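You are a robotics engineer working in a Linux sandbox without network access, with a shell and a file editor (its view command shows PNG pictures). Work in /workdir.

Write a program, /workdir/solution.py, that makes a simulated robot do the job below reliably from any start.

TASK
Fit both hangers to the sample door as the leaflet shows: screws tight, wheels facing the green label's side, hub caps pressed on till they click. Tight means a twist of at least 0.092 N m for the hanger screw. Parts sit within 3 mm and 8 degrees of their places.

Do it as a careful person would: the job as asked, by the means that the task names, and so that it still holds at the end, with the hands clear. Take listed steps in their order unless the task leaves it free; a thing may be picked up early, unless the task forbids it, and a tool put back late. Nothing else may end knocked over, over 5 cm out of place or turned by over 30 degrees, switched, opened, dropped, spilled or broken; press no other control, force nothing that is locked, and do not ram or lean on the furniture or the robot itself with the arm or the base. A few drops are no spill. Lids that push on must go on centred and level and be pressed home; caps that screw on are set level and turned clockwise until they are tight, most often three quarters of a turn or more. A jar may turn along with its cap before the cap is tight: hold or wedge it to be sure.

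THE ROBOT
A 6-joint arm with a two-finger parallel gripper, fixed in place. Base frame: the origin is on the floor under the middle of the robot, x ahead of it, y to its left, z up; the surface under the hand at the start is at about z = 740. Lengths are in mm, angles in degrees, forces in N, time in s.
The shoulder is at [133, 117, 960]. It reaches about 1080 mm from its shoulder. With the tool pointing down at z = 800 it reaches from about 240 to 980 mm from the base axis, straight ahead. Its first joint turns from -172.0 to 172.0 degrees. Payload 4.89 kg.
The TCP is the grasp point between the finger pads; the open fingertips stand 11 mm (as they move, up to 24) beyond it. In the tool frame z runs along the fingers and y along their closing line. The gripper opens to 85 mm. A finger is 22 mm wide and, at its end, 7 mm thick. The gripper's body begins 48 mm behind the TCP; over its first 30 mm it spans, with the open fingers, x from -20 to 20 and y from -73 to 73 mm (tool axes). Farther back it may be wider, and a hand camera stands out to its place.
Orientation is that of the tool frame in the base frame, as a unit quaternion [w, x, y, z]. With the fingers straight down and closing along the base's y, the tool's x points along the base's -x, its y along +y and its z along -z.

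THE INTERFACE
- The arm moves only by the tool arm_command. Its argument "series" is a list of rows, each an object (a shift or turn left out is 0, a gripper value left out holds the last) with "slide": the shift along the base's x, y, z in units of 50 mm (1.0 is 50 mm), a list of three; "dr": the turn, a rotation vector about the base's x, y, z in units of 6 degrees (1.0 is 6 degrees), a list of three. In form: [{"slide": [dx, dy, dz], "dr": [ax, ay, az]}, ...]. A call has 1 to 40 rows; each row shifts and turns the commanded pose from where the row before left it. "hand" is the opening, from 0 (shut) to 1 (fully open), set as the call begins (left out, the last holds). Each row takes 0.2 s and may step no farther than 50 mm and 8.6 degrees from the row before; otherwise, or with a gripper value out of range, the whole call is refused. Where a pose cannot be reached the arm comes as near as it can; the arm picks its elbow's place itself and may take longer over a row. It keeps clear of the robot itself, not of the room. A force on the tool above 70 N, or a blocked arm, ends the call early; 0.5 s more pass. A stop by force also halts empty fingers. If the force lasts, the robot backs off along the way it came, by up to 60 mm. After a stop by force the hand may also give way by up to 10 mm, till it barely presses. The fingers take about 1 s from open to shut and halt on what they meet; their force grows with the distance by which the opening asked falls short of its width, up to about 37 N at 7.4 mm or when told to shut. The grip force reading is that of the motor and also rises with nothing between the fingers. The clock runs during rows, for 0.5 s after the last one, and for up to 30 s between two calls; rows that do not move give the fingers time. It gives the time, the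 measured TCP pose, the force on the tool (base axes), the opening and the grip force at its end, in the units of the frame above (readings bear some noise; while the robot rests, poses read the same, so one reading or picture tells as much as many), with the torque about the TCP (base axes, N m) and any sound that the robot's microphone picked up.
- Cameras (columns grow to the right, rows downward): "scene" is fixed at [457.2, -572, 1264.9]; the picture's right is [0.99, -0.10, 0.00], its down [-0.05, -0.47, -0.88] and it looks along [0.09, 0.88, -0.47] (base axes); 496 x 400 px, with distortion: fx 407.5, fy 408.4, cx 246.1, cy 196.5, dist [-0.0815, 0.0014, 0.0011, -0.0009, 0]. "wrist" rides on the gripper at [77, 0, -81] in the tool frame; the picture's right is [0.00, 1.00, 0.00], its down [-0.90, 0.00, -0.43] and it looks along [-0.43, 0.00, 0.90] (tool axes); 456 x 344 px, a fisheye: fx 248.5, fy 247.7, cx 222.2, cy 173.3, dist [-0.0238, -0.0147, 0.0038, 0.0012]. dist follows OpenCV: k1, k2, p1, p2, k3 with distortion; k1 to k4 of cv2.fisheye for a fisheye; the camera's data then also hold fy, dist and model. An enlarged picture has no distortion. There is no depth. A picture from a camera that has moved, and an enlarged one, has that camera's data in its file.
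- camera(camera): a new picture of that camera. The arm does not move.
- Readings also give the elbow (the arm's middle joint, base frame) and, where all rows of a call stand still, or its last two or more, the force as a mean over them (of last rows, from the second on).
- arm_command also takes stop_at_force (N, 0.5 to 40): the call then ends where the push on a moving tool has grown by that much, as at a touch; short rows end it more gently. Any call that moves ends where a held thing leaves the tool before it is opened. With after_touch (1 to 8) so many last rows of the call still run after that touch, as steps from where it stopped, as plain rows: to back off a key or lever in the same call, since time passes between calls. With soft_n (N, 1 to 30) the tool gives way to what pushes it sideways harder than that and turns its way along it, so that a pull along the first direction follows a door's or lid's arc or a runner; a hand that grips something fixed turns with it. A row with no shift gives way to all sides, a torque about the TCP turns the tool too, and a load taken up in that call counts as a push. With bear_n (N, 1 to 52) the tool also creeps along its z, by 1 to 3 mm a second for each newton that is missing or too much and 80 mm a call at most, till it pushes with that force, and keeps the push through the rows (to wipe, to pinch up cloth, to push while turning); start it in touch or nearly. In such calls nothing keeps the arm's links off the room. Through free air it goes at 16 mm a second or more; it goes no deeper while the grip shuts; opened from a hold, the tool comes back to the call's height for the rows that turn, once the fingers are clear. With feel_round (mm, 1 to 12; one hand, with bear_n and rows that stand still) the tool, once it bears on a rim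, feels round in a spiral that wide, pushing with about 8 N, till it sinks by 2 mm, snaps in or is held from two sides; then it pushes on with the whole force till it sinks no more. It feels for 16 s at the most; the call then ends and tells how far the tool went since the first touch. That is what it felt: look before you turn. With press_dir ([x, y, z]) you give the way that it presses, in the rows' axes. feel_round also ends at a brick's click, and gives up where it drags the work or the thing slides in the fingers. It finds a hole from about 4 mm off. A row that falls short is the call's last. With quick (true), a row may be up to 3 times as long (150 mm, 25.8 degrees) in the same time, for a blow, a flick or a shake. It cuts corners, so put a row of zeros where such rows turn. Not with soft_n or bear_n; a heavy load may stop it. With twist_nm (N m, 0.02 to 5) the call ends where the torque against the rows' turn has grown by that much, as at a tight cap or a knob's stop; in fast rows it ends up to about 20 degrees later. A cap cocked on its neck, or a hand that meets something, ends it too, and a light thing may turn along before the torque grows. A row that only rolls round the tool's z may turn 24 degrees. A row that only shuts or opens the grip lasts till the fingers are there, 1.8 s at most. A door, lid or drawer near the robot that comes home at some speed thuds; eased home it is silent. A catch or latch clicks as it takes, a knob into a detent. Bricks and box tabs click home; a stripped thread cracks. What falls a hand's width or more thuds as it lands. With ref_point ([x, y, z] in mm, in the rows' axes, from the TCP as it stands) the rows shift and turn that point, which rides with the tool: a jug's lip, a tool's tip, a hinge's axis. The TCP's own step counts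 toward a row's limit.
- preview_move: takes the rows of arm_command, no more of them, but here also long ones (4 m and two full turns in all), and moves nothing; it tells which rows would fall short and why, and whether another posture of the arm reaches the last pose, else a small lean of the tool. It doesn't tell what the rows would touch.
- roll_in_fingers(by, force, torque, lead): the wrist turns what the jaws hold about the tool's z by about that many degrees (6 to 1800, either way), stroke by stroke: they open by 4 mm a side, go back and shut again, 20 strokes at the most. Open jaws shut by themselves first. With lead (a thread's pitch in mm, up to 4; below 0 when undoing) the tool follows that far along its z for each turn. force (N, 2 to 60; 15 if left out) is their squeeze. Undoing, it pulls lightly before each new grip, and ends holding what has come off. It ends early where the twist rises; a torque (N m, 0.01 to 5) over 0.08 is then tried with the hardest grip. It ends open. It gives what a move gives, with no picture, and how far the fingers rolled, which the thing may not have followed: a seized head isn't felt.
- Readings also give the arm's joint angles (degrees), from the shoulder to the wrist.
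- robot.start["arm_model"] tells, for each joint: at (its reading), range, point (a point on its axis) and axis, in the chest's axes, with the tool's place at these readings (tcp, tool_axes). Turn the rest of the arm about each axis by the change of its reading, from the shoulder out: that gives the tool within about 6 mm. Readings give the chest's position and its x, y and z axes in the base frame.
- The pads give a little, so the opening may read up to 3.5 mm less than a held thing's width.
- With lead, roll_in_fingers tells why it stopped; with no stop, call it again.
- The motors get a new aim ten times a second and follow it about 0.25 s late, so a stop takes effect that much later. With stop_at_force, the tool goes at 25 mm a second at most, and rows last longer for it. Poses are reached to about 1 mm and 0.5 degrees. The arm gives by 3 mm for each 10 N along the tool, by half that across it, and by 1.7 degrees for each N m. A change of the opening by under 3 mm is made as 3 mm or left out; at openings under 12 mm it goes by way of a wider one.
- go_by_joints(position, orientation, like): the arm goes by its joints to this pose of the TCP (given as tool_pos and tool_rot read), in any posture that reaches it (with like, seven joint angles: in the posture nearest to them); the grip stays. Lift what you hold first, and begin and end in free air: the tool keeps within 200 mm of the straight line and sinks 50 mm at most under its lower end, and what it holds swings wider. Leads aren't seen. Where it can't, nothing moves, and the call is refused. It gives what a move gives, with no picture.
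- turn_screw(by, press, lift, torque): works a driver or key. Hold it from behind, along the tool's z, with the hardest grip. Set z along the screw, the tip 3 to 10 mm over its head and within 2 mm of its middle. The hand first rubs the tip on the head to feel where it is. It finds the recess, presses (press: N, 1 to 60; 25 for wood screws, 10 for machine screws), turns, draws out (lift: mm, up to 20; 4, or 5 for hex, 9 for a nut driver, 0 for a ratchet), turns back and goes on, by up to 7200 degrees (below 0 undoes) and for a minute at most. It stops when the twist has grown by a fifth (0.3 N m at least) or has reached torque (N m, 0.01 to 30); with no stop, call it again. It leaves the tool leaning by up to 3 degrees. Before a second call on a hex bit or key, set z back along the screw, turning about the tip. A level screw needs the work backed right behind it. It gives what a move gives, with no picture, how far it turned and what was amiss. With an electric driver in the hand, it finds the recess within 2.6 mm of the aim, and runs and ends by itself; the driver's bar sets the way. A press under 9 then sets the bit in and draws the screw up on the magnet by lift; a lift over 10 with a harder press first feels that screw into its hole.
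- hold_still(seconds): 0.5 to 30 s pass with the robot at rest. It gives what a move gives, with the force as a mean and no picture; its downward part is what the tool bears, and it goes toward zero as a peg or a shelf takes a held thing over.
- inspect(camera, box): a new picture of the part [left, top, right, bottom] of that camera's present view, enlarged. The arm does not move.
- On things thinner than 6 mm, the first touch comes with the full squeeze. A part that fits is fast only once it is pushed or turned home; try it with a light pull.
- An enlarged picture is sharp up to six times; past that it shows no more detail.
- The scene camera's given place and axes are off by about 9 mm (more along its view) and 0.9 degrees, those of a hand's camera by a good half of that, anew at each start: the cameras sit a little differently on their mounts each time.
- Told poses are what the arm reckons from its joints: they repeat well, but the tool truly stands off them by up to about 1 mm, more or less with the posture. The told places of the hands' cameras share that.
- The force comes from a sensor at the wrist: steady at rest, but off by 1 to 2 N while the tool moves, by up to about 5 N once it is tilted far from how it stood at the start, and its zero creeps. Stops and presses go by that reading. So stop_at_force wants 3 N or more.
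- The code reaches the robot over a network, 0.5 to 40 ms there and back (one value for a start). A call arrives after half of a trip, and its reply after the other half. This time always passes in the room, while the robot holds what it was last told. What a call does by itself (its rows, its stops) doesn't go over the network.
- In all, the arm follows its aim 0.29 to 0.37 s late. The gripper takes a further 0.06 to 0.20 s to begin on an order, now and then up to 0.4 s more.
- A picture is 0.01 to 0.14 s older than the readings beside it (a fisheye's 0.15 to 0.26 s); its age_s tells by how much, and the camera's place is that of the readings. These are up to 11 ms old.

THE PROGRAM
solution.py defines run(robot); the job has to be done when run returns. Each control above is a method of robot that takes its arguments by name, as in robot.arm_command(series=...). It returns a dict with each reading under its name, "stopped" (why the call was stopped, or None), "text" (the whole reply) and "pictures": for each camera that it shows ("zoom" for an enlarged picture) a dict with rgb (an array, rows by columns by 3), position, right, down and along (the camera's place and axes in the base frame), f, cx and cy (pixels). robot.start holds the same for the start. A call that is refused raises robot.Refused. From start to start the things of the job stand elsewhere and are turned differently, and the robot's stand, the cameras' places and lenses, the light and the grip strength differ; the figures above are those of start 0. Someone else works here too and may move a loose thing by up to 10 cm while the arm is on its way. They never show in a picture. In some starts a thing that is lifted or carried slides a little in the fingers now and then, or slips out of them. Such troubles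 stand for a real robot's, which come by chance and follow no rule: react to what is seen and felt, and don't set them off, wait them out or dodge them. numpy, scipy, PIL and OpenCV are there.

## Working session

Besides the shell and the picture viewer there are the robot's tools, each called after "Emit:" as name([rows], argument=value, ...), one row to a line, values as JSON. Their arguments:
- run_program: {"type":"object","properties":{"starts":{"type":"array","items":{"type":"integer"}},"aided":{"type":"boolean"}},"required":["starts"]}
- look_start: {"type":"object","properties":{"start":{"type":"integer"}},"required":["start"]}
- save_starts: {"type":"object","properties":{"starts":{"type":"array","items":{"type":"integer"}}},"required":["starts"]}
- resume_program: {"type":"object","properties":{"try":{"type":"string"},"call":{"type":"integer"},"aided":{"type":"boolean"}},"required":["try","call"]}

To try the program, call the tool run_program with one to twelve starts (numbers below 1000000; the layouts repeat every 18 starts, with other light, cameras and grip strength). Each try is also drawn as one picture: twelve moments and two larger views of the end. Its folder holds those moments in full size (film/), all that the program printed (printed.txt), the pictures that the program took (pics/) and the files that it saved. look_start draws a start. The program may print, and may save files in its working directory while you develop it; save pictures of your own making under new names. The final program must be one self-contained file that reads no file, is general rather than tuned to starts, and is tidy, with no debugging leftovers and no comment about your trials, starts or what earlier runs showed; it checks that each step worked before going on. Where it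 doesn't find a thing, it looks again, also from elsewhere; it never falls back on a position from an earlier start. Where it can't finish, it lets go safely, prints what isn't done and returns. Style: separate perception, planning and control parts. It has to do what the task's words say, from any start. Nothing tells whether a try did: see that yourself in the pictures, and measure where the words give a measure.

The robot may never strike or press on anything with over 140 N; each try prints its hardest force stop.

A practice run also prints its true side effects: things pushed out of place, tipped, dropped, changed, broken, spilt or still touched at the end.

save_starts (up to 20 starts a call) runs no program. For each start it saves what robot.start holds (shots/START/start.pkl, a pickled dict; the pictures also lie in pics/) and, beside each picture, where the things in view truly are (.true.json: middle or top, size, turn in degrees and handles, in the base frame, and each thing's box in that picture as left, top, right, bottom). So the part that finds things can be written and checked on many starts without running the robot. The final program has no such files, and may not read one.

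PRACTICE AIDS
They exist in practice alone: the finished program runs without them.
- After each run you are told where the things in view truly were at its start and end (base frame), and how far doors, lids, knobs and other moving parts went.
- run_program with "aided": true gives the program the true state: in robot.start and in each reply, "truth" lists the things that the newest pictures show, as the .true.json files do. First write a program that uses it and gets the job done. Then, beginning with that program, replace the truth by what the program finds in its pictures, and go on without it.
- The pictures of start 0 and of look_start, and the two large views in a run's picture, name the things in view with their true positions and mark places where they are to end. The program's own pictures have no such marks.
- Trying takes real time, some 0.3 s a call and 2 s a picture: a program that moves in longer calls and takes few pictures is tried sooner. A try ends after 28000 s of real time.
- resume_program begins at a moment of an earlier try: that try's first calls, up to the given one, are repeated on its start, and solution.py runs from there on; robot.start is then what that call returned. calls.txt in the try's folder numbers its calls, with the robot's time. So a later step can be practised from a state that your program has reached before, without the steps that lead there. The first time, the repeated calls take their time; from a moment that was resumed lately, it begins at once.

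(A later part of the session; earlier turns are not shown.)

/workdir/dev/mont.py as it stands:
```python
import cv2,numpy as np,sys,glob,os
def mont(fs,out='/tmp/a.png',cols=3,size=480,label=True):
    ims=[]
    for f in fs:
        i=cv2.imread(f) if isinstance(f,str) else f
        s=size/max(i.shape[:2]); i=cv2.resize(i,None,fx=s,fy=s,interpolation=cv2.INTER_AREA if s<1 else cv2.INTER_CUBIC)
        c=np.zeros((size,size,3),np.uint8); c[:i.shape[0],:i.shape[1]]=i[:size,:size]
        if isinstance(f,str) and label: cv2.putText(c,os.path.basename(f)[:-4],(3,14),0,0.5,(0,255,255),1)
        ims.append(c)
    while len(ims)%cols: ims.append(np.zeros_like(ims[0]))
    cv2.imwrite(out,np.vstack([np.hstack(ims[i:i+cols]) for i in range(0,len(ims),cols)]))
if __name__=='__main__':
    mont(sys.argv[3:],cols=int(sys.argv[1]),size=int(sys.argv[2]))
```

```bash
cd /workdir && cat src/f_control.py src/i_job.py
```

```text
# =====================================================================================
# Control: the arm and its camera
# =====================================================================================

GIVE = np.diag([0.15, 0.15, 0.3])  # mm for each N, in the tool frame


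class Setback(Exception):
    """A step did not work out. The weight tells for how many tries that counts."""

    def __init__(self, why, weight=1):
        super().__init__(why)
        self.weight = weight


class Arm:
    """Moves by absolute poses and keeps the newest readings."""

    def __init__(self, robot):
        self.robot, self.now = robot, robot.start
        self.resting, self.sounds = True, []
        self.chance = np.random.default_rng(1)

    @property
    def T(self):
        w, x, y, z = self.now["tool_rot"]
        return pose(self.now["tool_pos"], Rotation.from_quat([x, y, z, w]).as_matrix())

    @property
    def p(self):
        return np.array(self.now["tool_pos"], float)

    @property
    def opening(self):
        return self.now["opening"]

    @property
    def force(self):
        return np.array(self.now.get("mean force", self.now["contact_force"]), float)

    def ask(self, control, **arguments):
        try:
            return getattr(self.robot, control)(**arguments)
        except self.robot.Refused as why:
            raise Setback(f"the robot refused a call ({why})") from why

    def call(self, control, **arguments):
        self.now = self.ask(control, **arguments)
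        self.resting = control == "hold_still"
        self.sounds += [line for line in self.now["text"].split("\n") if line.startswith("heard")]
        return self.now

    def heard(self, *sounds):
        return any(sound in line for sound in sounds for line in self.sounds)

    def rest(self):
        if not self.resting:
            self.call("hold_still", seconds=0.5)

    @staticmethod
    def rows(A, B, step=40.0, turn_step=8.3):
        d, w = B[:3, 3] - A[:3, 3], turn_vector(B[:3, :3] @ A[:3, :3].T)
        n = int(max(1, np.ceil(norm(d) / step - 0.01), np.ceil(norm(w) / turn_step)))
        return [{"slide": (d / n / 50).tolist(), "dr": (w / n / 6).tolist()}] * n

    def send(self, rows, **options):
        """Run the rows; returns why they were stopped, or None."""
        for i in range(0, len(rows), 40):
            if self.call("arm_command", series=rows[i:i + 40], **options)["stopped"]:
                break
        return self.now["stopped"]

    def reaches(self, poses):
        """Whether the robot itself sees no hindrance on the way through these poses."""
        poses = [self.T, *poses[:-1:len(poses) // 38 + 1], poses[-1]]
        rows = [row for A, B in zip(poses, poses[1:]) for row in self.rows(A, B, np.inf, np.inf)]
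        return "short" not in self.ask("preview_move", series=rows)["text"]

    def go(self, *targets, step=30.0, **options):
        poses = [self.T, *targets]
        return self.send([row for A, B in zip(poses, poses[1:]) for row in self.rows(A, B, step)], **options)

    def shift(self, d, step=10.0, **options):
        return self.send(self.rows(np.eye(4), pose(d), step), **options)

    def set_opening(self, mm):
        self.send([{}], hand=float(np.clip(mm / 85, 0, 1)))

    def settle(self, T, way, point=(0, 0, 0), tolerance=0.3):
        """Bring a point of the tool frame exactly to its place, across the way of approach.

        The joints skip very small steps, so each correction rides on a short move out and back."""
        for i in range(12):
            error = carry(T, point) - carry(self.T, point)
            askew, allowed = turn_vector(T @ inv(self.T)), tolerance + 0.02 * i
            if norm(error - (error @ way) * way) < allowed and abs(error @ way) < 0.9 and norm(askew) < 1.7 * allowed:
                return
            askew *= (0.6 if norm(askew) < 1.2 else 1.0) * (norm(askew) > 1.4 * allowed)
            error -= np.cross(np.radians(askew), self.T[:3, :3] @ point)
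            error *= 0.45 if norm(error) < 1.3 else 0.9
            out = 2.5 * self.chance.choice([-1.0, 1.0], 3)
            out += (-3.0 - out @ way) * way
            if self.send(self.rows(np.eye(4), small_pose(np.r_[out + error, askew])) + [{}] + self.rows(np.eye(4), pose(-out))):
                raise Setback("the hand met something")

    def touch(self, way, distance, force=3.0, step=1.0):
        """Go along a way till something is felt, then rest. Returns whether something was."""
        stopped = self.shift(way * distance, step, stop_at_force=force)
        self.rest()
        return bool(stopped)


class Eye:
    """Takes enlarged pictures with the wrist camera."""

    def __init__(self, arm, start):
        self.arm, self.lens = arm, start["pictures"]["wrist"]
        self.told = inv(arm.T) @ camera_pose(self.lens)
        self.mount = self.told.copy()

    @property
    def sight(self):
        """The camera's mount, tipped to the part of its picture that the fingers leave free."""
        return self.mount @ turned(X, 10)

    def look(self, point, radius):
        """A view of the ball of that radius round the point."""
        self.arm.rest()
        local = carry(inv(self.arm.T @ self.mount), point)
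        rim = lens_pixels(self.lens, local + ring(radius, 0, n=12) @ swing(Z, local).T)
        return self.look_box((rim.max(0) + rim.min(0)) / 2, max(38.0, np.ptp(rim, axis=0).max() / 2))

    def look_box(self, centre, half):
        self.arm.rest()
        size = np.array(self.lens["rgb"].shape[1::-1])
        half = min(half, size.min() / 2)
        centre = np.clip(centre, half, size - half)
        bounds = [int(round(v)) for v in (*(centre - half), *(centre + half))]
        picture = self.arm.ask("inspect", camera="wrist", box=bounds)["pictures"]["zoom"]
        tool = pose(self.arm.p, camera_pose(picture)[:3, :3] @ self.told[:3, :3].T)
        return View(picture, tool, self.mount, hand_blockers(self.arm.opening, tool))

    def aimed(self, point, distance, R):
        """The tool pose, turned as R, that has the point on the camera's axis."""
        camera = pose(R=R) @ self.mount
        return pose(point - distance * camera[:3, 2] - camera[:3, 3], R)


class Rig:
    """The arm, its camera and what it holds (posed in the tool frame), moved along planned routes."""

    def __init__(self, robot):
        self.arm, self.bench = Arm(robot), Bench()
        self.eye = Eye(self.arm, robot.start)
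        self.planner = Planner(Kinematics(robot.start), self.bench)
        self.held = None

    def body(self):
        hand = hand_boxes(self.arm.opening)
        return Boxes.join(hand, self.held.boxes) if self.held else hand

    def travel(self, T, opening=None):
        """Go to a pose, slowly where things are near and low with a load, to arrive with that opening. Returns whether it can."""
        if opening and opening < self.arm.opening - 2:
            self.arm.set_opening(opening)
        for legs in itertools.islice(self.planner.routes(self.arm.T, T, self.body(), low=bool(self.held)), 20):
            poses = np.concatenate([[self.arm.T], *legs])
            if self.held and not self.bench.over_table(poses[:, :3, 3]) or legs and not self.arm.reaches(poses[1:]):
                continue
            rows = []
            for leg in legs:
                strides = np.clip(self.planner.clearance(leg, self.body()) // 11, 1, 3).astype(int)
                i = 0
                while i < len(leg) - 1:
                    j = min(i + strides[i:i + 4].min(), len(leg) - 1)
                    rows += self.arm.rows(leg[i], leg[j])
                    i = j
                rows.append({})
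            if rows and (self.arm.send(rows) or norm(self.arm.p - T[:3, 3]) > 5):
                raise Setback("a move was cut short")
            if opening and opening > self.arm.opening + 1:
                self.arm.set_opening(opening)
            return True
        return False

    def face(self, point, radius, distance, wish=Z, without=()):
        """Bring the camera to where it sees a ball. Returns whether there is such a place."""
        places = self.planner.viewpoints(point, radius, distance, self.eye.sight, self.body(), self.arm.T, wish, without)
        return any(self.travel(T) for T in itertools.islice(places, 0, 60, 5))

    def look(self, point, radius, but=(), loose=True):
        """A view that knows what may stand in its way, but for the given things and perhaps the loose parts."""
        view = self.eye.look(point, radius)
        things = [*self.bench.placed.values(), *(thing for thing in self.bench.loose if loose and thing.kind)]
        view.blockers += [(thing.shape, thing.T, 1.0 if thing in self.bench.loose else -0.5) for thing in things if thing not in but]
        if self.held and self.held not in but:
            view.blockers.append((self.held.shape, view.tool @ self.held.T, 1.0))
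        return view


# =====================================================================================
# The job
# =====================================================================================

Step = namedtuple("Step", "name work site")
TRIES = 12


class Job:
    """Follows the leaflet: brackets, screws, posts, wheels, caps."""

    def __init__(self, robot):
        self.rig = Rig(robot)
        self.bench, self.scout = self.rig.bench, Scout(self.rig)
        self.fitter, self.driver = Fitter(self.rig, self.scout), Driver(self.rig, self.scout)
        self.sites, self.steps, self.done = leaflet_sites(), [], set()
        self.left_at = None
        for kind in KINDS:
            self.steps += [Step(f"fit the {site.name}", self.fit, site) for site in self.sites if site.kind is kind]
            self.steps += [Step(f"tighten the {site.name}", self.tighten, site) for site in self.sites if site.kind is kind is SCREWS]

    def to_do(self):
        return [step for step in self.steps if step.name not in self.done]

    def unfitted(self, kind):
        return sum(site.kind is kind and site.name not in self.bench.placed for site in self.sites)

    def look_round(self):
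        self.scout.survey()
        self.scout.scan(self.bench.door[:3, 3], lambda: all(len(self.bench.parts(kind)) >= self.unfitted(kind) for kind in KINDS))

    def assemble(self):
        """Always work on the first step that is not known to be done."""
        failures = Counter()
        while self.to_do():
            step = self.to_do()[0]
            if failures[step.name] >= TRIES:
                raise Setback(f"all tries to {step.name} failed")
            try:
                log('====', step.name)  #DBG
                step.work(step.site)
                self.done.add(step.name)
            except Setback as why:
                print(f"Setback: {why}.")
                log('SETBACK', why, self.rig.arm.now['stopped'], self.rig.arm.sounds, 'at', carry(inv(self.bench.door), self.rig.arm.p).round())  #DBG
                failures[step.name] += why.weight
                self.doubt(step)

    def doubt(self, step):
        """After a setback, have what the step builds on looked at again, unless that is screwed down."""
        if step.work == self.tighten:
            self.done.discard(f"fit the {step.site.name}")
        elif step.site.kind in (WHEELS, CAPS):
            self.done.discard(f"fit the {step.site.host}")

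    def clear_hand(self):
        """Put away what is held, and note where that leaves a part."""
        if self.driver.in_hand:
            self.driver.put_back()
        elif self.rig.held:
            self.left_at = self.fitter.empty_hand()

    def fit(self, site):
        """Bring a part to a site, unless one may be there already, and see that it sits."""
        home = self.bench.door @ site.place
        self.clear_hand()
        if site.name not in self.bench.placed:
            near, self.left_at = self.left_at, None
            if near is None or norm(near - home[:3, 3]) > 70:
                self.fitter.fetch(site, home[:3, 3] if near is None else near, self.unfitted(site.kind))
                self.fitter.insert(site)
        self.bench.placed[site.name] = Thing(site.kind.shape, home, site.kind)
        if not self.secure(site):
            del self.bench.placed[site.name]
            raise Setback(f"the {site.name} is not in its place")

    def secure(self, site):
        """Press a part home where it needs that. Returns whether it is seen to sit there."""
        is_cap, clicked = site.kind is CAPS, False
        for presses in range(4):
            short = self.scout.shortfall(site, (SCREW_STANDING - SCREW_TIGHT) * (site.kind is SCREWS))
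            if short is None or short < site.leeway and (clicked or presses > 1 or not is_cap):
                return short is not None
            if site.crown:
                clicked |= self.fitter.press(site, short, 50 if is_cap else 10)
        return False

    def tighten(self, site):
        if not self.driver.in_hand:
            self.clear_hand()
            self.driver.take()
        if not self.driver.drive(site):
            raise Setback(f"the {site.name} did not get tight")
        self.bench.placed[site.name].T = shifted(self.bench.door @ site.place, [0, 0, SCREW_TIGHT - SCREW_STANDING])

    def leave(self):
        """Put away what is still held and lift the hand clear."""
        self.clear_hand()
        if "door" in self.bench.placed:
            self.rig.face(self.bench.door[:3, 3], 1, 450, self.scout.direction(0, 0.6, 1))


def attempt(stage, tries):
    """Run a stage, again if it is cut short. Returns whether it came to its end."""
    for _ in range(tries):
        try:
            stage()
            return True
        except Setback as why:
            print(f"Stopped: {why}.")
            log('STOPPED', why)  #DBG
    return False


def run(robot):
    job = Job(robot)
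    if attempt(job.look_round, 3):
        attempt(job.assemble, 1)
    attempt(job.leave, 3)
    missing = [step.name for step in job.to_do()]
    print("Not done: " + ", ".join(missing) + "." if missing else "Both hangers are fitted.")
```

```bash
cd /workdir && cat src/b_parts.py src/g_scout.py
```

```text
# =====================================================================================
# The things of the job
# =====================================================================================

TABLE = 740.0

# The door has its origin midway between the floors of its recesses, x along it and y toward the label's side.
DOOR_HEIGHT = 101.8
RECESSES, HOLES = (115.0, -115.0), (28.0, -28.0)
LABEL = np.array([[x, 17.5, z] for x, z in ((-45, -52.8), (45, -52.8), (45, -26.8), (-45, -26.8))])
DOOR = Shape([box(180, 17.5, (-96, 3))],
             [(LABEL, Y)] + [(frame(38.5, 13.5, 3, (x, 0)), Z) for x in RECESSES]
             + [(ring(2.6, 0, (x + dx, 0), 18), Z) for x in RECESSES for dx in HOLES], step=1.5)
DOOR_BOXES = Boxes.round(box(180, 17.5, (-96, 2.4)))
DOOR_FEET = Shape([box(x, y, (-DOOR_HEIGHT, z)) for x in ((110, 150), (-150, -110)) for y, z in ((55, -97.5), (22, -56))]
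                  + [lathe((5, -98), (5, -94), n=8) + [x, y, 0] for x in (-130, 130) for y in (-42, 42)], step=100)

# The part of the table, round the door, that is searched; and where the arm does not go.
WORK_SPACE = box((-560, 540), (-430, 260), (-150, 700))
NO_GO = Boxes.round(box(2000, (-900, -430), 2000), box((540, 900), 2000, 2000), box((-1500, -560), (-900, -100), (-200, 200)))

# The leaflet has its origin at the middle of its foot and leans back, away from y.
LEAFLET_LEAN = pose([0, 0, 1], rot(X, 29.6))
LEAFLET = Shape([np.vstack([carry(LEAFLET_LEAN, box(210, (-1.5, 0), (0, 301))), box(210, (-195, -193), (0, 1))])], step=100)
LEAFLET_BOXES = Boxes.join(Boxes.round(box(213, (-90, 3), (0, 304))).at(LEAFLET_LEAN), Boxes.round(box(213, (-198, -110), (0, 180))))

BRACKET = Shape([box(38, 13, (0, 3)), box(13, 7.5, (3, 27))],
                [(frame(10, 4.5, 27), Z)] + [(ring(3.15, z, (x, 0), 18), n) for x in HOLES for z, n in ((3, Z), (0, -Z))])
POST = Shape([np.vstack([lathe((9.5, 0), (9.5, 8)), box(9.5, (-43, 0), (0, 8)), box(8.5, (-44, 0), (1, 7))]),
              lathe((6.5, 8), (6.5, 12.2)), lathe((4, 12.2), (4, 22.4)), lathe((2.8, 22.4), (2.8, 28), (1.8, 30))])
WHEEL = Shape([lathe((15.1, 0), (17, 2.2), (17, 7.8), (15.1, 10))], [(ring(4.35, 10), Z), (ring(4.35, 0), -Z)])
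CAP = Shape([lathe((8, 0), (8, 9.8), (6.8, 11))], [(ring(3, 0, n=20), -Z)])
SCREW = Shape([lathe((4.6, 0), (4.6, 2.9), (2.9, 4.1), n=24), lathe((2.45, 0), (2.45, -14.7), (1.6, -16), n=24)], step=0.6)


def rounded_box(half, low, high, r):
    """Corners of an upright square bar with rounded edges."""
    quarter = np.radians([0, 22.5, 45, 67.5, 90])
    ball = np.array([(np.cos(a) * np.cos(b), np.sin(a) * np.cos(b), np.sin(b)) for a in quarter for b in quarter]) * r
    corners = [(ball + [half - r, half - r, 0]) * [sx, sy, sz] + [0, 0, z]
               for sx in (-1, 1) for sy in (-1, 1) for sz, z in ((-1, low + r), (1, high - r))]
    return np.unique(np.vstack(corners).round(4), axis=0)


# The driver has its origin at the tip, and its way bar along x.
DRIVER_LENGTH, DRIVER_WIDTH = 220.0, 41.4
DRIVER = Shape([rounded_box(DRIVER_WIDTH / 2, 114, DRIVER_LENGTH, 5.5), lathe((6, 86), (14, 95), (14, 114), n=24),
                lathe((0.6, 0), (2.4, 3.5), (2.4, 14), n=16), lathe((3, 16), (3, 86), n=16)],
               [(frame(*half, DRIVER_LENGTH), Z) for half in ((5.2, 1.2), (1.2, 5.2))], step=1.5)
DRIVER_BOXES = Boxes.round(*DRIVER.solids, box(31, 4, (98, 107)))
BLOCK_HEIGHT, IN_BLOCK = 70.0, pose([0, 0, 5.5])
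TOOL_BLOCK = Shape([box(35, 52.5, (0, BLOCK_HEIGHT))], [(ring(4.8, BLOCK_HEIGHT, n=20), Z)], step=1.5)
PARKED_DRIVER = Shape([carry(IN_BLOCK, solid) for solid in DRIVER.solids] + TOOL_BLOCK.solids, step=2)

Grip = namedtuple("Grip", "centre axis width")


class Kind:
    """A kind of loose part.

    rests: how it can lie, the usual way first; twins: the turns that leave it looking the same;
    grips: where it can be pinched, the best first; lean: the tool's best lean for that;
    colour: a test of its redness, yellowness and brightness against the table's."""

    def __init__(self, name, shape, rests, twins, grips, lean, colour):
        self.name, self.shape, self.twins, self.lean, self.colour = name, shape, twins, lean, colour
        self.rests = [pose([*-(R @ shape.middle)[:2], -(shape.corners @ R[2]).min()], R) for R in rests]
        self.grips = [Grip(np.array(centre, float), axis, width) for centre, axis, width in grips]
        self.round = len(twins) > 2


UPRIGHT, OVER, ON_END = np.eye(3), rot(X, 180), rot(Y, 90)
SPINS = [turned(Z, a) for a in range(0, 360, 15)]
BRACKETS = Kind("bracket", BRACKET, [UPRIGHT, rot(X, 102.9), OVER, rot(Y, 136.2)], SPINS[::12],
                [((0, 0, 21), X, 26), ((0, 0, 21), Y, 15), ((0, 0, 1.5), X, 76)], 0,
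                lambda red, yellow, bright: red < 0.35 and (yellow > 0.2 or bright > 0.3))
SCREWS = Kind("screw", SCREW, [rot(Y, 82), OVER], SPINS, [((0, 0, 1.45), Y, 9.2)], 48,
              lambda red, yellow, bright: abs(red) < 0.15 and yellow < 0.2)
POSTS = Kind("post", POST, [UPRIGHT, ON_END, rot(Y, -90), rot(X, 153.4)], SPINS[:1], [((0, -3, 4), X, 19), ((0, -17, 4), Y, 53.5)], 45,
             lambda red, yellow, bright: abs(red) < 0.15 and yellow < 0.2)
WHEELS = Kind("wheel", WHEEL, [UPRIGHT, ON_END], SPINS + [spin @ pose([0, 0, 10], OVER) for spin in SPINS], [((0, 0, 5), Y, 34)], 38,
              lambda red, yellow, bright: red < 0.2 and yellow < 0.3 and bright > 0.05)
CAPS = Kind("cap", CAP, [UPRIGHT, ON_END, OVER], SPINS, [((0, 0, 6), Y, 16)], 38, lambda red, yellow, bright: red > 0.35)
KINDS = [BRACKETS, SCREWS, POSTS, WHEELS, CAPS]

# Where a part goes: its pose on the door, the way and depth that it goes in, the site of what takes it,
# the side play at the mouth, the forces with which it is tried, how far short of its place it may be seen,
# and the point of it that is pressed if it stands shorter.
Site = namedtuple("Site", "name kind place way depth host play forces leeway crown")
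SCREW_STANDING, SCREW_TIGHT, TIGHT_TWIST = 15.3, 3.0, 0.092


def leaflet_sites():
    """The sites in the order of the leaflet."""
    sites = []
    for side, x in zip(("left", "right"), RECESSES):
        post = pose([x, -4, 47], np.c_[-X, Z, Y])
        sites += [Site(f"{side} bracket", BRACKETS, pose([x, 0, 0]), -Z, 3.0, "door", 0.35, (3,), 2.2, (0, 0, 27))]
        sites += [Site(f"{side} bracket's {which} screw", SCREWS, pose([x + dx, 0, SCREW_STANDING]), -Z, 3.7, f"{side} bracket", 1.3, (3,), 2.0, None)
                  for which, dx in zip(("left", "right"), HOLES)]
        sites += [Site(f"{side} post", POSTS, post, -Z, 24.0, f"{side} bracket", 1.2, (4, 8, 12), 2.2, (0, 9.5, 4)),
                  Site(f"{side} wheel", WHEELS, post @ pose([0, 0, 12.3]), -Y, 17.7, f"{side} post", 1.0, (4, 7, 10), 3.8, (0, 8, 10)),
                  Site(f"{side} cap", CAPS, post @ pose([0, 0, 22.5]), -Y, 7.5, f"{side} wheel", 1.0, (3, 5), 2.4, (0, 0, 11))]
    return sorted(sites, key=lambda site: KINDS.index(site.kind))


def finger_reach(opening):
    """How far the fingertips stand beyond the TCP."""
    return float(np.sqrt(57.5 ** 2 - ((opening - 11) / 2) ** 2) - 33.3)


def finger_solids(opening):
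    """Pad, pad holder and knuckle of both fingers, in the tool frame."""
    tip, y = finger_reach(opening), opening / 2
    one = [box(11, (y, y + 7.5), (tip - 37.5, tip)), box(7.5, (y + 7, y + 14), (tip - 40, tip - 6.5)),
           box(14, (y + 1, y + 24), (tip - 58, tip - 38.5))]
    return one + [corners * [1, -1, 1] for corners in one]


def link_solids(opening):
    """The gripper's palm and the links that carry the fingers."""
    width = 62 + 11 * opening / 85
    return [box(20, width, (-95, -45)), box(20, min(width, opening / 2 + 38), (-45, finger_reach(opening) - 54))]


def hand_boxes(*openings):
    """The fingers at these openings, the gripper's body, the camera and the last wrist link."""
    body = [box(38, 38, (-200, -92)), box((-56, -32), 17, (-127, -88)), box((63, 103), 14, (-124, -84)),
            box((35, 70), 8, (-132, -100)), box(42, 42, (-300, -200))]
    fingers = [solid for opening in openings for solid in finger_solids(opening)]
    return Boxes.join(Boxes.round(*fingers), Boxes.round(*link_solids(max(openings)), grow=1), Boxes.round(*body, grow=4))


def hand_blockers(opening, tool):
    """What the hand hides from its own camera."""
    return [(Shape(finger_solids(opening), step=100), tool, 0.5), (Shape(link_solids(opening), step=100), tool, 1.0)]


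class Thing:
    """A shape at a pose; with a kind where it is a part of the job, and astray where that rests on something else."""

    def __init__(self, shape, T, kind=None, boxes=None, astray=False):
        self.shape, self.T, self.kind, self.astray = shape, T, kind, astray
        self.own_boxes = boxes or Boxes.round(*shape.solids)
        self.troubles = 0

    @property
    def boxes(self):
        return self.own_boxes.at(self.T)

    @property
    def middle(self):
        return carry(self.T, self.shape.middle)

    @property
    def bottom(self):
        return carry(self.T, self.shape.corners)[:, 2].min()

    def gap(self, points):
        """How far points are from the thing."""
        return self.shape.distance(carry(inv(self.T), np.atleast_2d(points))).reshape(np.shape(points)[:-1])


class Bench:
    """What is known of the table: the things that have a place, by name, and those that lie loose."""

    def __init__(self):
        self.table, self.placed, self.loose = TABLE, {}, []

    @property
    def things(self):
        return [*self.placed.values(), *self.loose]

    @property
    def door(self):
        return self.placed["door"].T

    def parts(self, kind):
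        return [thing for thing in self.loose if thing.kind is kind]

    def add(self, new):
        """Note a loose thing. Of two that overlap, a part counts before a thing of no kind, then the larger."""
        def rank(thing):
            return thing.kind is not None, thing.shape.radius

        rivals = [old for old in self.loose if (new.gap(old.middle) < 3 or old.gap(new.middle) < 3) and not new.astray]
        self.forget(*(old for old in rivals if rank(old) <= rank(new)))
        if all(rank(old) <= rank(new) or (old.kind and not new.kind and old.gap(new.middle) > 3) for old in rivals):
            self.loose.append(new)

    def forget(self, *things):
        self.loose = [thing for thing in self.loose if thing not in things]
        self.placed = {name: thing for name, thing in self.placed.items() if thing not in things}

    def over_table(self, points):
        return bool((carry(inv(self.door), points)[:, 1] < WORK_SPACE[:, 1].max()).all())

    def cells(self, step=20.0):
        """Points all over the work space, on the table and clear of what has its place there."""
        low, high = WORK_SPACE.min(0) + 25, WORK_SPACE.max(0) - 15
        x, y = (v.ravel() for v in np.meshgrid(np.arange(low[0], high[0], step), np.arange(high[1], low[1], -step)))
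        cells = carry(self.door, np.c_[x, y, 0 * x + 8 - DOOR_HEIGHT])
        return cells[np.all([thing.gap(cells) > 7 for thing in self.placed.values()], axis=0)]


# =====================================================================================
# Control: looking round
# =====================================================================================

TALLEST, LITTER = 275.0, 35.0


class Scout:
    """Takes the camera round and keeps the knowledge of the bench up to date."""

    def __init__(self, rig):
        self.rig, self.bench, self.zones = rig, rig.bench, rig.planner.zones
        self.tried = []

    def direction(self, x, y, z):
        """A direction given in the door's axes."""
        return self.bench.door[:3, :3] @ unit([x, y, z])

    def survey(self):
        """Find the door, the leaflet and the driver from high up, then calibrate the camera on the door."""
        rig, bench = self.rig, self.bench
        self.zones["unknown"] = Boxes.round(box((330, 1500), 1500, (TABLE, TABLE + TALLEST)))
        rig.arm.go(shifted(rig.arm.T, [0, 0, max(0.0, TABLE + 370 - rig.arm.p[2])]))
        self.set_door(self.seek_door())
        overviews = []
        self.seek_tall_things(overviews)
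        del self.zones["unknown"]
        self.calibrate()
        for view in overviews:
            view.T = view.tool @ rig.eye.mount
        self.note_tall_things(overviews)
        self.study_driver()

    def seek_door(self):
        rig = self.rig
        for reach, azimuth in itertools.product((470, 400, 560), (15, -25, 50, -60)):
            if not rig.travel(turned(Z, azimuth) @ pose([reach, 0, TABLE + 370], rot(Y, -20) @ DOWN)):
                continue
            for column in (0.49, 0.73, 0.25):
                centre = np.array(rig.eye.lens["rgb"].shape[1::-1]) * [column, 0.44]
                for guess in green_labels(rig.eye.look_box(centre, 85), TABLE):
                    door = find_door(rig.eye.look(carry(guess, [0, 0, -40]), 230), TABLE)
                    if door is not None:
                        return door
        raise Setback("the door is not to be seen")

    def set_door(self, T):
        self.bench.placed.update(door=Thing(DOOR, T, boxes=DOOR_BOXES), feet=Thing(DOOR_FEET, T))
        self.zones["walls"] = NO_GO.at(T)
        self.zones["litter"] = Boxes.round(WORK_SPACE * [1, 1, 0] + np.sign(WORK_SPACE) * [0, 0, LITTER] - [0, 0, DOOR_HEIGHT]).at(T)

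    def seek_tall_things(self, views):
        for side, (x, y) in itertools.product((0.5, 0.1, 0.9), ((180, -180), (-200, -180), (0, -150), (-330, 0), (330, 0))):
            spot = carry(self.bench.door, [x, y, -DOOR_HEIGHT])
            if self.rig.face(spot, 1, 620, self.direction(0, side, 1)):
                views.append(self.rig.look(spot, 420, but=[self.bench.placed.get(name) for name in ("leaflet", "block", "driver")]))
            if len(views) > 1 and self.note_tall_things(views):
                return
        raise Setback("the leaflet or the driver is not to be seen")

    def note_tall_things(self, views):
        """Place the leaflet and the driver as these views show them. Returns whether both show."""
        leaflet = find_leaflet(views, self.bench.door, self.bench.table)
        block = next((T for T in (find_driver(view, self.bench.table) for view in views[::-1]) if T is not None), None)
        if leaflet is not None:
            self.bench.placed["leaflet"] = Thing(LEAFLET, leaflet, boxes=LEAFLET_BOXES)
        if block is not None:
            self.set_driver(block, block @ IN_BLOCK)
        return leaflet is not None and block is not None

    def set_driver(self, block, driver):
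        self.bench.placed.update(block=Thing(TOOL_BLOCK, block), driver=Thing(DRIVER, driver, boxes=DRIVER_BOXES))

    def calibrate(self):
        """Fit the camera's mount, the door and the table's height to close views from many sides."""
        rig, door, views = self.rig, self.bench.placed["door"], []
        postures = ((0, -42, 170), (0, 25, 150), (75, 0, 190), (150, 10, 170), (-75, 0, 160), (-40, -25, 260), (40, -20, 200), (-140, 10, 200))
        for i, (yaw, lean, distance) in enumerate(postures):
            for x in RECESSES[::(-1) ** i]:
                spot = carry(door.T, [x, 0, 0])
                if len(views) < 11 and rig.travel(rig.eye.aimed(spot, distance, door.T[:3, :3] @ rot(Z, yaw - 90) @ rot(Y, lean) @ DOWN)):
                    views.append(rig.look(spot, 75, but=[door]))
        if len(views) < 5:
            raise Setback("the door cannot be seen from near")
        rig.eye.mount, T = calibrate(views, rig.eye.told, door.T)
        log('calibrated', len(views), (inv(rig.eye.told) @ rig.eye.mount)[:3, 3], T[:3, 3], turn_vector(T), np.array([edge_score([v], DOOR, T)[0] for v in views]))  #DBG
        self.bench.table = T[2, 3] - DOOR_HEIGHT
        self.set_door(pose(T[:3, 3], rot(Z, heading(T[:3, 0]))))

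    def study_driver(self):
        """Look closely at the driver in its block, wherever near its last place it now stands."""
        rig, bench = self.rig, self.bench
        for radius, side in ((150, (0, 0.5, 1)), (260, (0, 0.4, 1)), (260, (-0.5, 0.2, 1)), (400, (0.3, 0.3, 1))):
            both = [bench.placed["block"], bench.placed["driver"]]
            spot = carry(both[0].T, [0, 0, 120])
            if not rig.face(spot, 1, 230 + radius, self.direction(*side), both):
                continue
            view = rig.look(spot, radius, but=both)
            T = find_driver(view, bench.table)
            if T is not None:
                driver = fit_pose([view], DRIVER, T @ IN_BLOCK, (2, 2, 0, 0, 0, 2))
                view.blockers.append((DRIVER, driver, 0.5))
                self.set_driver(fit_pose([view], TOOL_BLOCK, T, (2, 2, 0, 0, 0, 2)), driver)
                log('driver', driver[:3, 3], heading(driver[:3, 0]), bench.placed['block'].T[:3, 3], heading(bench.placed['block'].T[:3, 0]))  #DBG
                return
        raise Setback("the driver is not to be seen")

    def seek_block(self):
        """Find the empty tool block again, wherever near its last place it now stands."""
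        block = self.bench.placed["block"]
        for side in ((0, 0.4, 1), (-0.5, 0.2, 1)):
            if self.rig.face(block.middle, 1, 480, self.direction(*side), [block]):
                T = find_block(self.rig.look(block.middle, 200, but=[block]), block.T, 120)
                if T is not None:
                    block.T = T
                    return

    def take_in(self, view):
        """Bring the list of loose things up to date with a view of the table."""
        bench = self.bench
        bare, things = split_table(view, bench.door, bench.table)
        scale = view.scale(view.on_level(view.size / 2, bench.table))
        for thing in list(bench.loose):
            own = view.silhouette(thing.shape, thing.T)
            if own.any() and bare[own].mean() > (0.2 if thing.kind else 0.6):
                if not thing.kind or slide_search([view], thing.shape, thing.T, X, Y, 2.5, 0.5)[1] < 0.42:
                    bench.forget(thing)
        for blob in pieces(things):
            for thing in bench.loose:
                blob &= ~view.silhouette(thing.shape, thing.T, 5 * scale)
            blob = thick(blob, 3.5 * scale)
            if blob.any():
                place, halves = footprint(view, blob, bench.table)
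                if halves.min() > SLIVER:
                    self.examine(place[:3, 3], min(halves.max(), 100))

    def examine(self, spot, radius):
        bench = self.bench
        found = things_at(self.rig.look(spot, radius + 45), spot, radius, bench.door, bench.table)
        for thing in found:
            bench.add(thing)
        log('examined', spot.round(), [(t.kind.name if t.kind else np.ptp(t.shape.corners, axis=0).round(), t.middle[:2].round()) for t in found])  #DBG

    def scan(self, near, enough, reach=np.inf, side=(0, 0.1, 1)):
        """Go over the table, outward from a place, till enough is found. Returns whether it is."""
        cells = self.bench.cells()
        cells = cells[np.linalg.norm((cells - near)[:, :2], axis=1) < reach]
        while len(cells) and not enough():
            first = cells[np.argmin(np.linalg.norm(cells - near, axis=1))]
            spot = first
            for _ in range(2):
                spot = cells[(np.linalg.norm(cells - spot, axis=1) < 190) & (np.linalg.norm(cells - first, axis=1) < 300)].mean(0)
            spot = cells[np.argmin(np.linalg.norm(cells - spot, axis=1))]
            seen = np.zeros(len(cells), bool)
            if self.rig.face(spot, 12, 440, self.direction(*side)):
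                view = self.rig.look(spot, 200, loose=False)
                self.take_in(view)
                seen = view.within(~view.covered(), cells) & view.inside(view.pixels(cells), 8)
            if seen.sum() < 4:
                seen |= np.linalg.norm(cells - spot, axis=1) < 60
            log('scan', carry(inv(self.bench.door), spot).round(), seen.sum(), len(cells))  #DBG
            cells = cells[~seen]
        return enough()

    def close_views(self, spot, radius, but=()):
        """A view of a ball from above and, if there is room, one from the side."""
        views = []
        for distance, side in ((290, (0, 0.1, 1)), (200, (0, 0.8, 1))):
            if not self.rig.face(spot, radius, distance, self.direction(*side), but):
                break
            if not views:
                self.take_in(self.rig.look(spot, 130, loose=False))
            views.append(self.rig.look(spot, radius + 15, but=but))
        return views

    def scan_astray(self, kind, near, enough, least, reach=np.inf):
        """Look for a part on the door and on or against other things. Returns whether one, or else enough, is found.

        A find counts less on a thing of unknown shape, and where one was tried before."""
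        bench, door, best = self.bench, self.bench.door, (least, None)
        places = [(door @ pose([x, 0, 3]), (50, 20)) for x in (-135, -45, 45, 135)]
        places += [(door @ pose([x, y, -DOOR_HEIGHT]), (42, 36)) for x in (-130, 130) for y in (-50, 50)]
        places += [(bench.placed["block"].T @ pose([0, 0, BLOCK_HEIGHT]), (35, 52))]
        places += [(pose([*thing.middle[:2], bench.table], rot(Z, heading(thing.T[:3, 0]))), np.ptp(thing.shape.corners, axis=0)[:2] / 2 + 10)
                   for thing in bench.loose if thing.kind is not kind]
        for place, halves in sorted(places, key=lambda pair: norm((pair[0][:3, 3] - near)[:2])):
            if enough() or best[0] > 0.52 or norm((place[:3, 3] - near)[:2]) > reach:
                break
            views = self.close_views(carry(place, [0, 0, 8]), max(halves) + kind.shape.radius / 2, bench.parts(None))
            if len(views) > 1 and not enough():
                score, T = find_astray(views, kind, place, np.minimum(halves, 70), bench)
                part = Thing(kind.shape, T, kind, astray=True)
                score -= 0.14 * any(thing.shape.radius > 50 and thing.gap(part.middle) < 3 for thing in bench.parts(None))
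                score -= 0.04 * sum(norm(part.middle - spot) < 12 for spot in self.tried)
                best = max(best, (score, part), key=lambda found: found[0])
        if best[1] is None or enough():
            return enough()
        bench.add(best[1])
        self.tried.append(best[1].middle)
        return True

    def seek(self, kind, near, count):
        """Search ever more widely till so many loose parts of a kind are known."""
        def enough():
            return len(self.bench.parts(kind)) >= count

        if self.scan(near, enough, 220) or self.scan_astray(kind, near, enough, 0.45, 160) or self.scan(near, enough):
            return
        for side, least in (((0.45, 0.3, 1), 0.38), ((-0.45, -0.1, 1), 0.3)):
            if self.scan_astray(kind, near, enough, least):
                return
            self.bench.forget(*self.bench.parts(None))
            if self.scan(near, enough, side=side):
                return

    def study(self, part):
        """Look at a loose part and its neighbours from near. Returns whether it is there."""
        views = self.close_views(part.middle, part.shape.radius, [part])
        T = find_lie(views, part.kind, part.middle, self.bench.table) if views and part in self.bench.loose else None
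        if T is None:
            self.bench.forget(part)
            return False
        part.T, part.troubles = T, part.troubles + 1
        return True

    def find(self, kind, near, count):
        """One of so many loose parts of a kind, freshly studied; one that has gone astray comes first."""
        self.bench.forget(*(part for part in self.bench.parts(kind) if part.astray or part.troubles > 3))
        for _ in range(6):
            self.seek(kind, near, count)
            parts = self.bench.parts(kind)
            if not parts:
                break
            part = min(parts, key=lambda thing: (not thing.astray, norm(thing.middle - near) + 300 * thing.troubles))
            near, count = part.middle, min(count, len(parts))
            if part.astray or self.study(part):
                return part
        raise Setback(f"no {kind.name} is to be seen", weight=4)

    def shortfall(self, site, beyond=0.0):
        """How far the part at a site stands short of its place, or None if it is not there. It may have gone so far beyond."""
        rig, shape, shorts = self.rig, site.kind.shape, []
        home, way = self.bench.door @ site.place, self.direction(*site.way)
        middle, own = carry(home, shape.middle), [self.bench.placed.get(site.name)]
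        for side in ((0, 1, 1), (0.7, 0.6, 1), (-0.7, 0.6, 1)):
            if rig.face(middle + [0, 0, shape.radius], 1, 180, self.direction(*side), own):
                view = rig.look(middle - way * site.depth / 2, shape.radius + site.depth / 2 + 8, but=own)
                T, score = find_fitted(view, shape, shifted(home, way * beyond), way, site.depth + beyond)
                shorts += [((carry(home, shape.corners) - carry(T, shape.corners)) @ way).max()] * int(score > 0.47)
                log('check', site.name, round(score, 2), 'short', np.array(shorts), (T - home)[:3, 3], turn_vector(T @ inv(home)), draw=(view, shape, T))  #DBG
                if shorts and shorts[-1] < site.leeway:
                    break
        return min(shorts, default=None)
```

```bash
cd /workdir && ls runs/048_start36 | grep -v -E '^(v|o|s)[0-9]{4}' ; cat dev/sum.sh; grep -n -B6 -A8 "did not get tight" runs/048_start36/log.txt | cut -c1-260; grep -h "host" runs/048_start*/log.txt | wc -l
```

```text
calls.txt
film
film.png
log.txt
pics
printed.txt
solution.py
#!/bin/bash
# sum.sh RUNDIR...: the notable lines of the logs
for d in "$@"; do echo "## $d"; grep -E "SETBACK|STOPPED|Stopped|Not done|Both|real|Error|Traceback|  ! (arm|hold)" $d/log.txt $d/printed.txt -hs | grep -v "heard: snap'\]$" | cut -c1-150; done
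174-[632] twist 0.33 1 [-0.06, 0.11, 0.08]
175-[634] ==== tighten the right bracket's right screw
176-[639] in hand [0.81 0.81 0.81] 0 [([0.2, 0. ], -0.0), ([0.1, 0.1], 0.1), ([-0. , -0.1], 0.1)]
177-[639] driver in hand [  3.18  -0.15 206.77] [ 0.03  0.15 -0.06] [  0.81 354.15]
178-[642]    ! turn_screw the twist has grown ['heard: click']
179-[642] driven 18.3 the twist has grown ['heard: click'] [ -4.62   1.04 -18.3 ] [-0.34 -1.03  1.03] lean 0.0
180:[644] SETBACK the right bracket's right screw did not get tight None ['heard: click'] at [-142.   -4.  256.]
181-[644] ==== fit the right bracket's right screw
182-[649] in hand [0.66 0.79 0.82] 1 [([-0., -0.], 0.0), ([-0. ,  0.4], 0.7), ([1.1, 2.9], 0.1)]
183-[649] driver in hand [  4.12  -0.18 209.1 ] [ 0.    0.29 -0.11] [  0.78 383.86]
184-[650] block [857.   -26.78 740.53] [  0.79 384.49]
185-[653] driver down (0, 0) 5 64.9 [ 0.75 -0.8  -3.26]
186-[655] driver down (0, 0) 8 65.0 [ 0.83 -0.81 -4.02]
187-[664] driver down (1, 0) 5 10.9 [ 0.42  0.21 -3.42]
188-[670] check right bracket's right screw 0.75 short [-12.55] [  0.02   0.31 -12.58] [-0.3   0.17  0.  ]
92
```

```bash
cd /workdir && cat dev/dh.py dev/lib.py | head -150; for f in runs/048_start{55,60,50,51,38,43}; do awk '/====/{s=$0} /host/{print substr(s,index(s,"fit the")+8,14) " | " $0}' $f/log.txt | grep -E "wheel|cap" | cut -c1-110; done
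```

```text
np.set_printoptions(precision=2,suppress=True,linewidth=200)
import pickle,time
TRUTH=[]; NC=[0]; T0=time.time()
def log(*a,draw=None):
    if a:
        with open('log.txt','a') as f: f.write(_re.sub(r'np\.float\d+\(([^)]*)\)|array\(([^)]*)\)',lambda m:m.group(1) or m.group(2),' '.join(map(str,(f'[{NC[0]}]',)+a)))+'\n')
    if draw:
        view,sh,T=draw; im=view.rgb[:,:,::-1].copy()
        for p in view.outline(sh,T)[1]: cv2.circle(im,tuple((p*16).round().astype(int)),8,(0,255,0) if sh is CAP else (0,0,255),-1,cv2.LINE_AA,4)
        cv2.imwrite(f'o{view.n:04d}.jpg',im)
        name={id(BRACKET):'bracket',id(SCREW):'hanger screw',id(POST):'post',id(WHEEL):'wheel',id(CAP):'cap',id(DRIVER):'screwdriver',id(TOOL_BLOCK):'tool block'}.get(id(sh),'door')
        m=carry(T,[0,0,153] if sh is DRIVER else sh.middle); c=[np.array(t['centre']) for t in TRUTH if t['name'].endswith(name) and 'centre' in t]
        if c:
            e=min(c,key=lambda p:norm(p-m))-m
            if norm(e)>1.6: _log('      truth-est',name,e.round(1),'tool',(e@view.tool[:3,:3]).round(1))
class Count:
    def __init__(s,r): s.r=r; s.start=r.start; s.Refused=r.Refused
    def __getattr__(s,k):
        def f(**kw):
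            NC[0]+=1; out=getattr(s.r,k)(**kw)
            if out.get('truth') and k=='inspect': TRUTH[:]=out['truth']
            if k!='preview_move':
                st=out.get('stopped'); h=[l for l in out['text'].split('\n') if l.startswith('heard')]
                if h or (st and 'stop_at_force' not in kw and k!='turn_screw'): log('   !',k,st,h)
            return out
        return f
_lb=Eye.look_box
def _look_box(self,*a,**k):
    v=_lb(self,*a,**k); v.n=NC[0]
    pickle.dump(dict(jpg=cv2.imencode('.png',v.rgb)[1],tool=v.tool,T=v.T,f=v.f,c=v.centre,op=self.arm.opening),open(f'v{NC[0]:04d}.pkl','wb')); return v
Eye.look_box=_look_box
_run=run
def run(robot):
    _run(Count(robot)); log('real',round(time.time()-T0),'cpu',round(time.process_time()))
def describe(h,part):
    W=part.T@inv(h.G); return dict(lean=round(angle_between(W[:3,2],-Z)),az=round(heading(-W[:3,2])),camup=bool(W[2,0]>-.01),w=h.grip.width,op=h.opening,cost=round(float(h.cost),1))
import re as _re
def _dump(job):
    b=job.bench; st={k:v for k,v in job.start.items() if k!='truth'}; w=dict(st['pictures']['wrist']); w['rgb']=np.zeros(w['rgb'].shape[:2]+(0,),np.uint8); st['pictures']={'wrist':w}
    pickle.dump(dict(start=st,mount=job.rig.eye.mount,table=b.table,placed={k:t.T for k,t in b.placed.items()},loose=[(t.kind and t.kind.name,t.T,None if t.kind else t.shape.corners) for t in b.loose],done=job.done,now={k:v for k,v in job.rig.arm.now.items() if k!='pictures'}),open(f's{NC[0]:04d}.pkl','wb'))
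_ji=Job.__init__
def _init(self,robot):
    _ji(self,robot); self.start=robot.start; JOB[:]=[self]
JOB=[]; Job.__init__=_init
_log=log
def log(*a,draw=None):
    if a and str(a[0]).startswith('====') and not JOB[0].rig.held: _dump(JOB[0])
    _log(*a,draw=draw)
def restore(robot,d):
    now=robot.start; robot.start=d['start']; job=Job(robot); job.rig.arm.now=now; job.rig.arm.resting=False; b=job.bench; K={k.name:k for k in KINDS}
    job.rig.eye.mount=d['mount']; b.table=d['table']; P=d['placed']; job.scout.set_door(P['door']); job.scout.set_driver(P['block'],P['driver'])
    b.placed['leaflet']=Thing(LEAFLET,P['leaflet'],boxes=LEAFLET_BOXES); job.done=d['done']
    for s in job.sites:
        if s.name in P: b.placed[s.name]=Thing(s.kind.shape,P[s.name],s.kind)
    b.loose=[Thing(K[k].shape,T,K[k]) if k else Thing(Shape([c],step=100),T) for k,T,c in d['loose']]
    return job
import glob,os,sys,json,pickle
for _f in sorted(glob.glob('/workdir/src/*.py')): exec(compile(open(_f).read(),_f,'exec'))
from mont import mont
np.set_printoptions(precision=2,suppress=True,linewidth=170)
def loadpic(f):
    c=json.load(open(f[:-4]+'.json'))
    for k in ('position','right','down','along'): c[k]=np.array(c[k])
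    c['rgb']=cv2.imread(f)[:,:,::-1].copy(); c['file']=f
    return c
def draw(view,items,k=1):
    im=cv2.resize(view.rgb[:,:,::-1].copy(),None,fx=k,fy=k,interpolation=cv2.INTER_CUBIC)
    for sh,T in items:
        for p in view.outline(sh,T)[1]:
            cv2.circle(im,tuple((((p+.5)*k-.5)*16).round().astype(int)),10,(0,0,255) if im[int(p[1]*k),int(p[0]*k),2]<1.5*im[int(p[1]*k),int(p[0]*k),1] else (0,255,0),-1,cv2.LINE_AA,4)
    return im
def loadview(f):
    d=pickle.load(open(f,'rb'))
    if 'jpg' in d: d['rgb']=cv2.imdecode(d['jpg'],1)
    v=View(dict(rgb=d['rgb'],f=d['f'],cx=d['c'][0],cy=d['c'][1]),d['tool'],inv(d['tool'])@d['T'])
    v.blockers=hand_blockers(d['op'],v.tool); v.d=d
    return v
def survey(s):
    d=glob.glob(f'/workdir/runs/03[789]_start{s}'); d=[x for x in sorted(d) if os.path.exists(x+'/door.npy')][-1]
    return np.load(d+'/door.npy'),[loadview(f) for f in sorted(glob.glob(d+'/v*.pkl'))]
def tiles(s):
    M,D,L,B=pickle.load(open('/workdir/dev/cal18.pkl','rb'))[s]
    vs=[v for v in survey(s)[1] if v.d['tag']=='t']
    for v in vs:
        v.T=v.tool@M; v.blockers+=[(DOOR,D,0),(DOOR_FEET,D,0),(LEAFLET,L,0),(PARKED_DRIVER,B,1)]
    return D,L,B,vs
def log(*a,draw=None):
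    if a and os.environ.get('V'): print(*a)
def describe(h,part):
    W=part.T@inv(h.G); return dict(lean=round(angle_between(W[:3,2],-Z)),az=round(heading(-W[:3,2])),camup=bool(W[2,0]>-.01),w=h.grip.width,op=h.opening,cost=round(float(h.cost),1))
class Fake:
    class Refused(Exception): pass
def state(f,view=None):
    d=pickle.load(open(f,'rb')); r=Fake(); r.start=d['start']; job=Job(r); b=job.bench; K={k.name:k for k in KINDS}
    job.rig.eye.mount=d['mount']; b.table=d['table']; P=d['placed']; job.scout.set_door(P['door']); job.scout.set_driver(P['block'],P['driver'])
    b.placed['leaflet']=Thing(LEAFLET,P['leaflet'],boxes=LEAFLET_BOXES); job.done=d['done']
    for s in job.sites:
        if s.name in P: b.placed[s.name]=Thing(s.kind.shape,P[s.name],s.kind)
    b.loose=[Thing(K[k].shape,T,K[k]) if k else Thing(Shape([c],step=100),T) for k,T,c in d['loose']]
    if 'now' in d: job.rig.arm.now=d['now']
    if view:
        v=loadview(view); q=Rotation.from_matrix(v.tool[:3,:3]).as_quat(); job.rig.arm.now=dict(tool_pos=v.tool[:3,3],tool_rot=q[[3,0,1,2]],opening=v.d['op'])
    return job
def listing(job):
    D=job.bench.door
    for t in job.bench.loose: print(t.kind.name if t.kind else np.ptp(t.shape.corners,axis=0).round(),carry(inv(D),t.middle)[:2].round(),end='; ')
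    print()
left wheel | [881] host [0.   0.28 0.02] [  0.57 231.73] q [33.0, 40.0, 0.0, 103.4, 190.6, 115.7, 21.7]
right wheel | [924] host [-0.    0.07  0.12] [  0.51 231.85] q [8.2, 30.5, 0.0, 126.2, 208.4, 96.3, 4.8]
left cap | [969] host [ 0.01  0.28 -1.03] [  0.64 358.99] q [33.0, 39.7, 0.0, 103.4, 190.0, 115.6, 22.0]
right cap | [1039] host [ 0.01 -0.3  -1.12] [  0.63 357.99] q [8.2, 30.2, 0.0, 126.2, 208.0, 96.1, 4.9]
left wheel | [672] host [-0.01 -0.8   0.18] [  0.59 243.12] q [43.2, 37.0, 0.0, 108.4, 188.5, 122.7, 30.3]
right wheel | [716] host [-0.01  0.21  0.09] [  0.63 244.2 ] q [18.6, 26.5, 0.0, 136.0, 213.2, 104.6, 11.4]
left cap | [790] host [ 0.03 -0.67 -0.54] [  0.56 355.29] q [43.3, 36.9, 0.0, 108.5, 188.2, 122.9, 30.3]
right cap | [907] host [ 0.02  0.4  -0.64] [  0.66 348.23] q [18.4, 26.1, 0.0, 136.1, 212.9, 104.3, 11.6]
left wheel | [658] host [-0.   -0.63  0.18] [  0.59 234.52] q [46.8, 40.3, 0.0, 101.0, 182.6, 125.0, 33.2]
right wheel | [700] host [-0.03  0.12  0.13] [  0.65 229.34] q [27.5, 39.6, 0.0, 130.3, 233.2, 115.1, 11.9]
left cap | [748] host [ 0.01 -0.75 -0.63] [  0.66 357.01] q [46.8, 40.2, 0.0, 101.1, 182.5, 125.3, 33.3]
right cap | [828] host [ 0.01  0.02 -0.61] [  0.73 355.05] q [25.5, 28.1, 0.0, 130.8, 208.1, 110.0, 16.6]
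left wheel | [647] host [-0.   -0.04  0.06] [  0.59 237.98] q [39.0, 34.1, 0.0, 115.4, 194.6, 119.6, 26.6]
right wheel | [695] host [ 0.    0.68 -0.12] [  0.58 234.13] q [10.6, 24.6, 0.0, 140.4, 216.4, 98.2, 6.8]
left cap | [748] host [ 0.04 -0.17 -1.03] [  0.63 355.32] q [39.2, 34.0, 0.0, 115.3, 193.8, 119.8, 26.8]
right cap | [875] host [ 0.03  0.49 -0.92] [  0.72 357.12] q [10.6, 24.6, 0.0, 140.4, 216.3, 98.1, 6.7]
left wheel | [700] host [-0.   -0.04  0.2 ] [  0.56 231.55] q [32.7, 26.8, 0.0, 133.2, 207.0, 115.3, 21.7]
right wheel | [743] host [-0.   -0.19  0.09] [  0.59 233.92] q [8.3, 28.2, 0.0, 148.5, 230.6, 114.7, -19.6]
left cap | [787] host [-0.    0.03 -0.58] [  0.62 362.78] q [32.5, 26.5, 0.0, 133.1, 206.6, 115.0, 21.6]
right cap | [855] host [ 0.01  0.15 -0.8 ] [  0.59 357.41] q [8.2, 28.3, 0.0, 148.5, 231.1, 114.7, -19.5]
left wheel | [719] host [ 0.    0.01 -0.01] [  0.54 233.23] q [39.2, 34.1, 0.0, 115.1, 193.9, 120.0, 26.5]
right wheel | [763] host [ 0.01  0.29 -0.11] [  0.57 240.1 ] q [11.1, 29.9, 0.0, 140.9, 227.4, 99.3, 6.1]
left cap | [814] host [ 0.01  0.23 -0.69] [  0.64 355.92] q [39.2, 34.1, 0.0, 115.4, 194.6, 120.0, 26.7]
right cap | [891] host [ 0.02  0.1  -1.02] [  0.65 357.81] q [10.7, 24.7, 0.0, 140.4, 216.6, 98.3, 6.6]
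```

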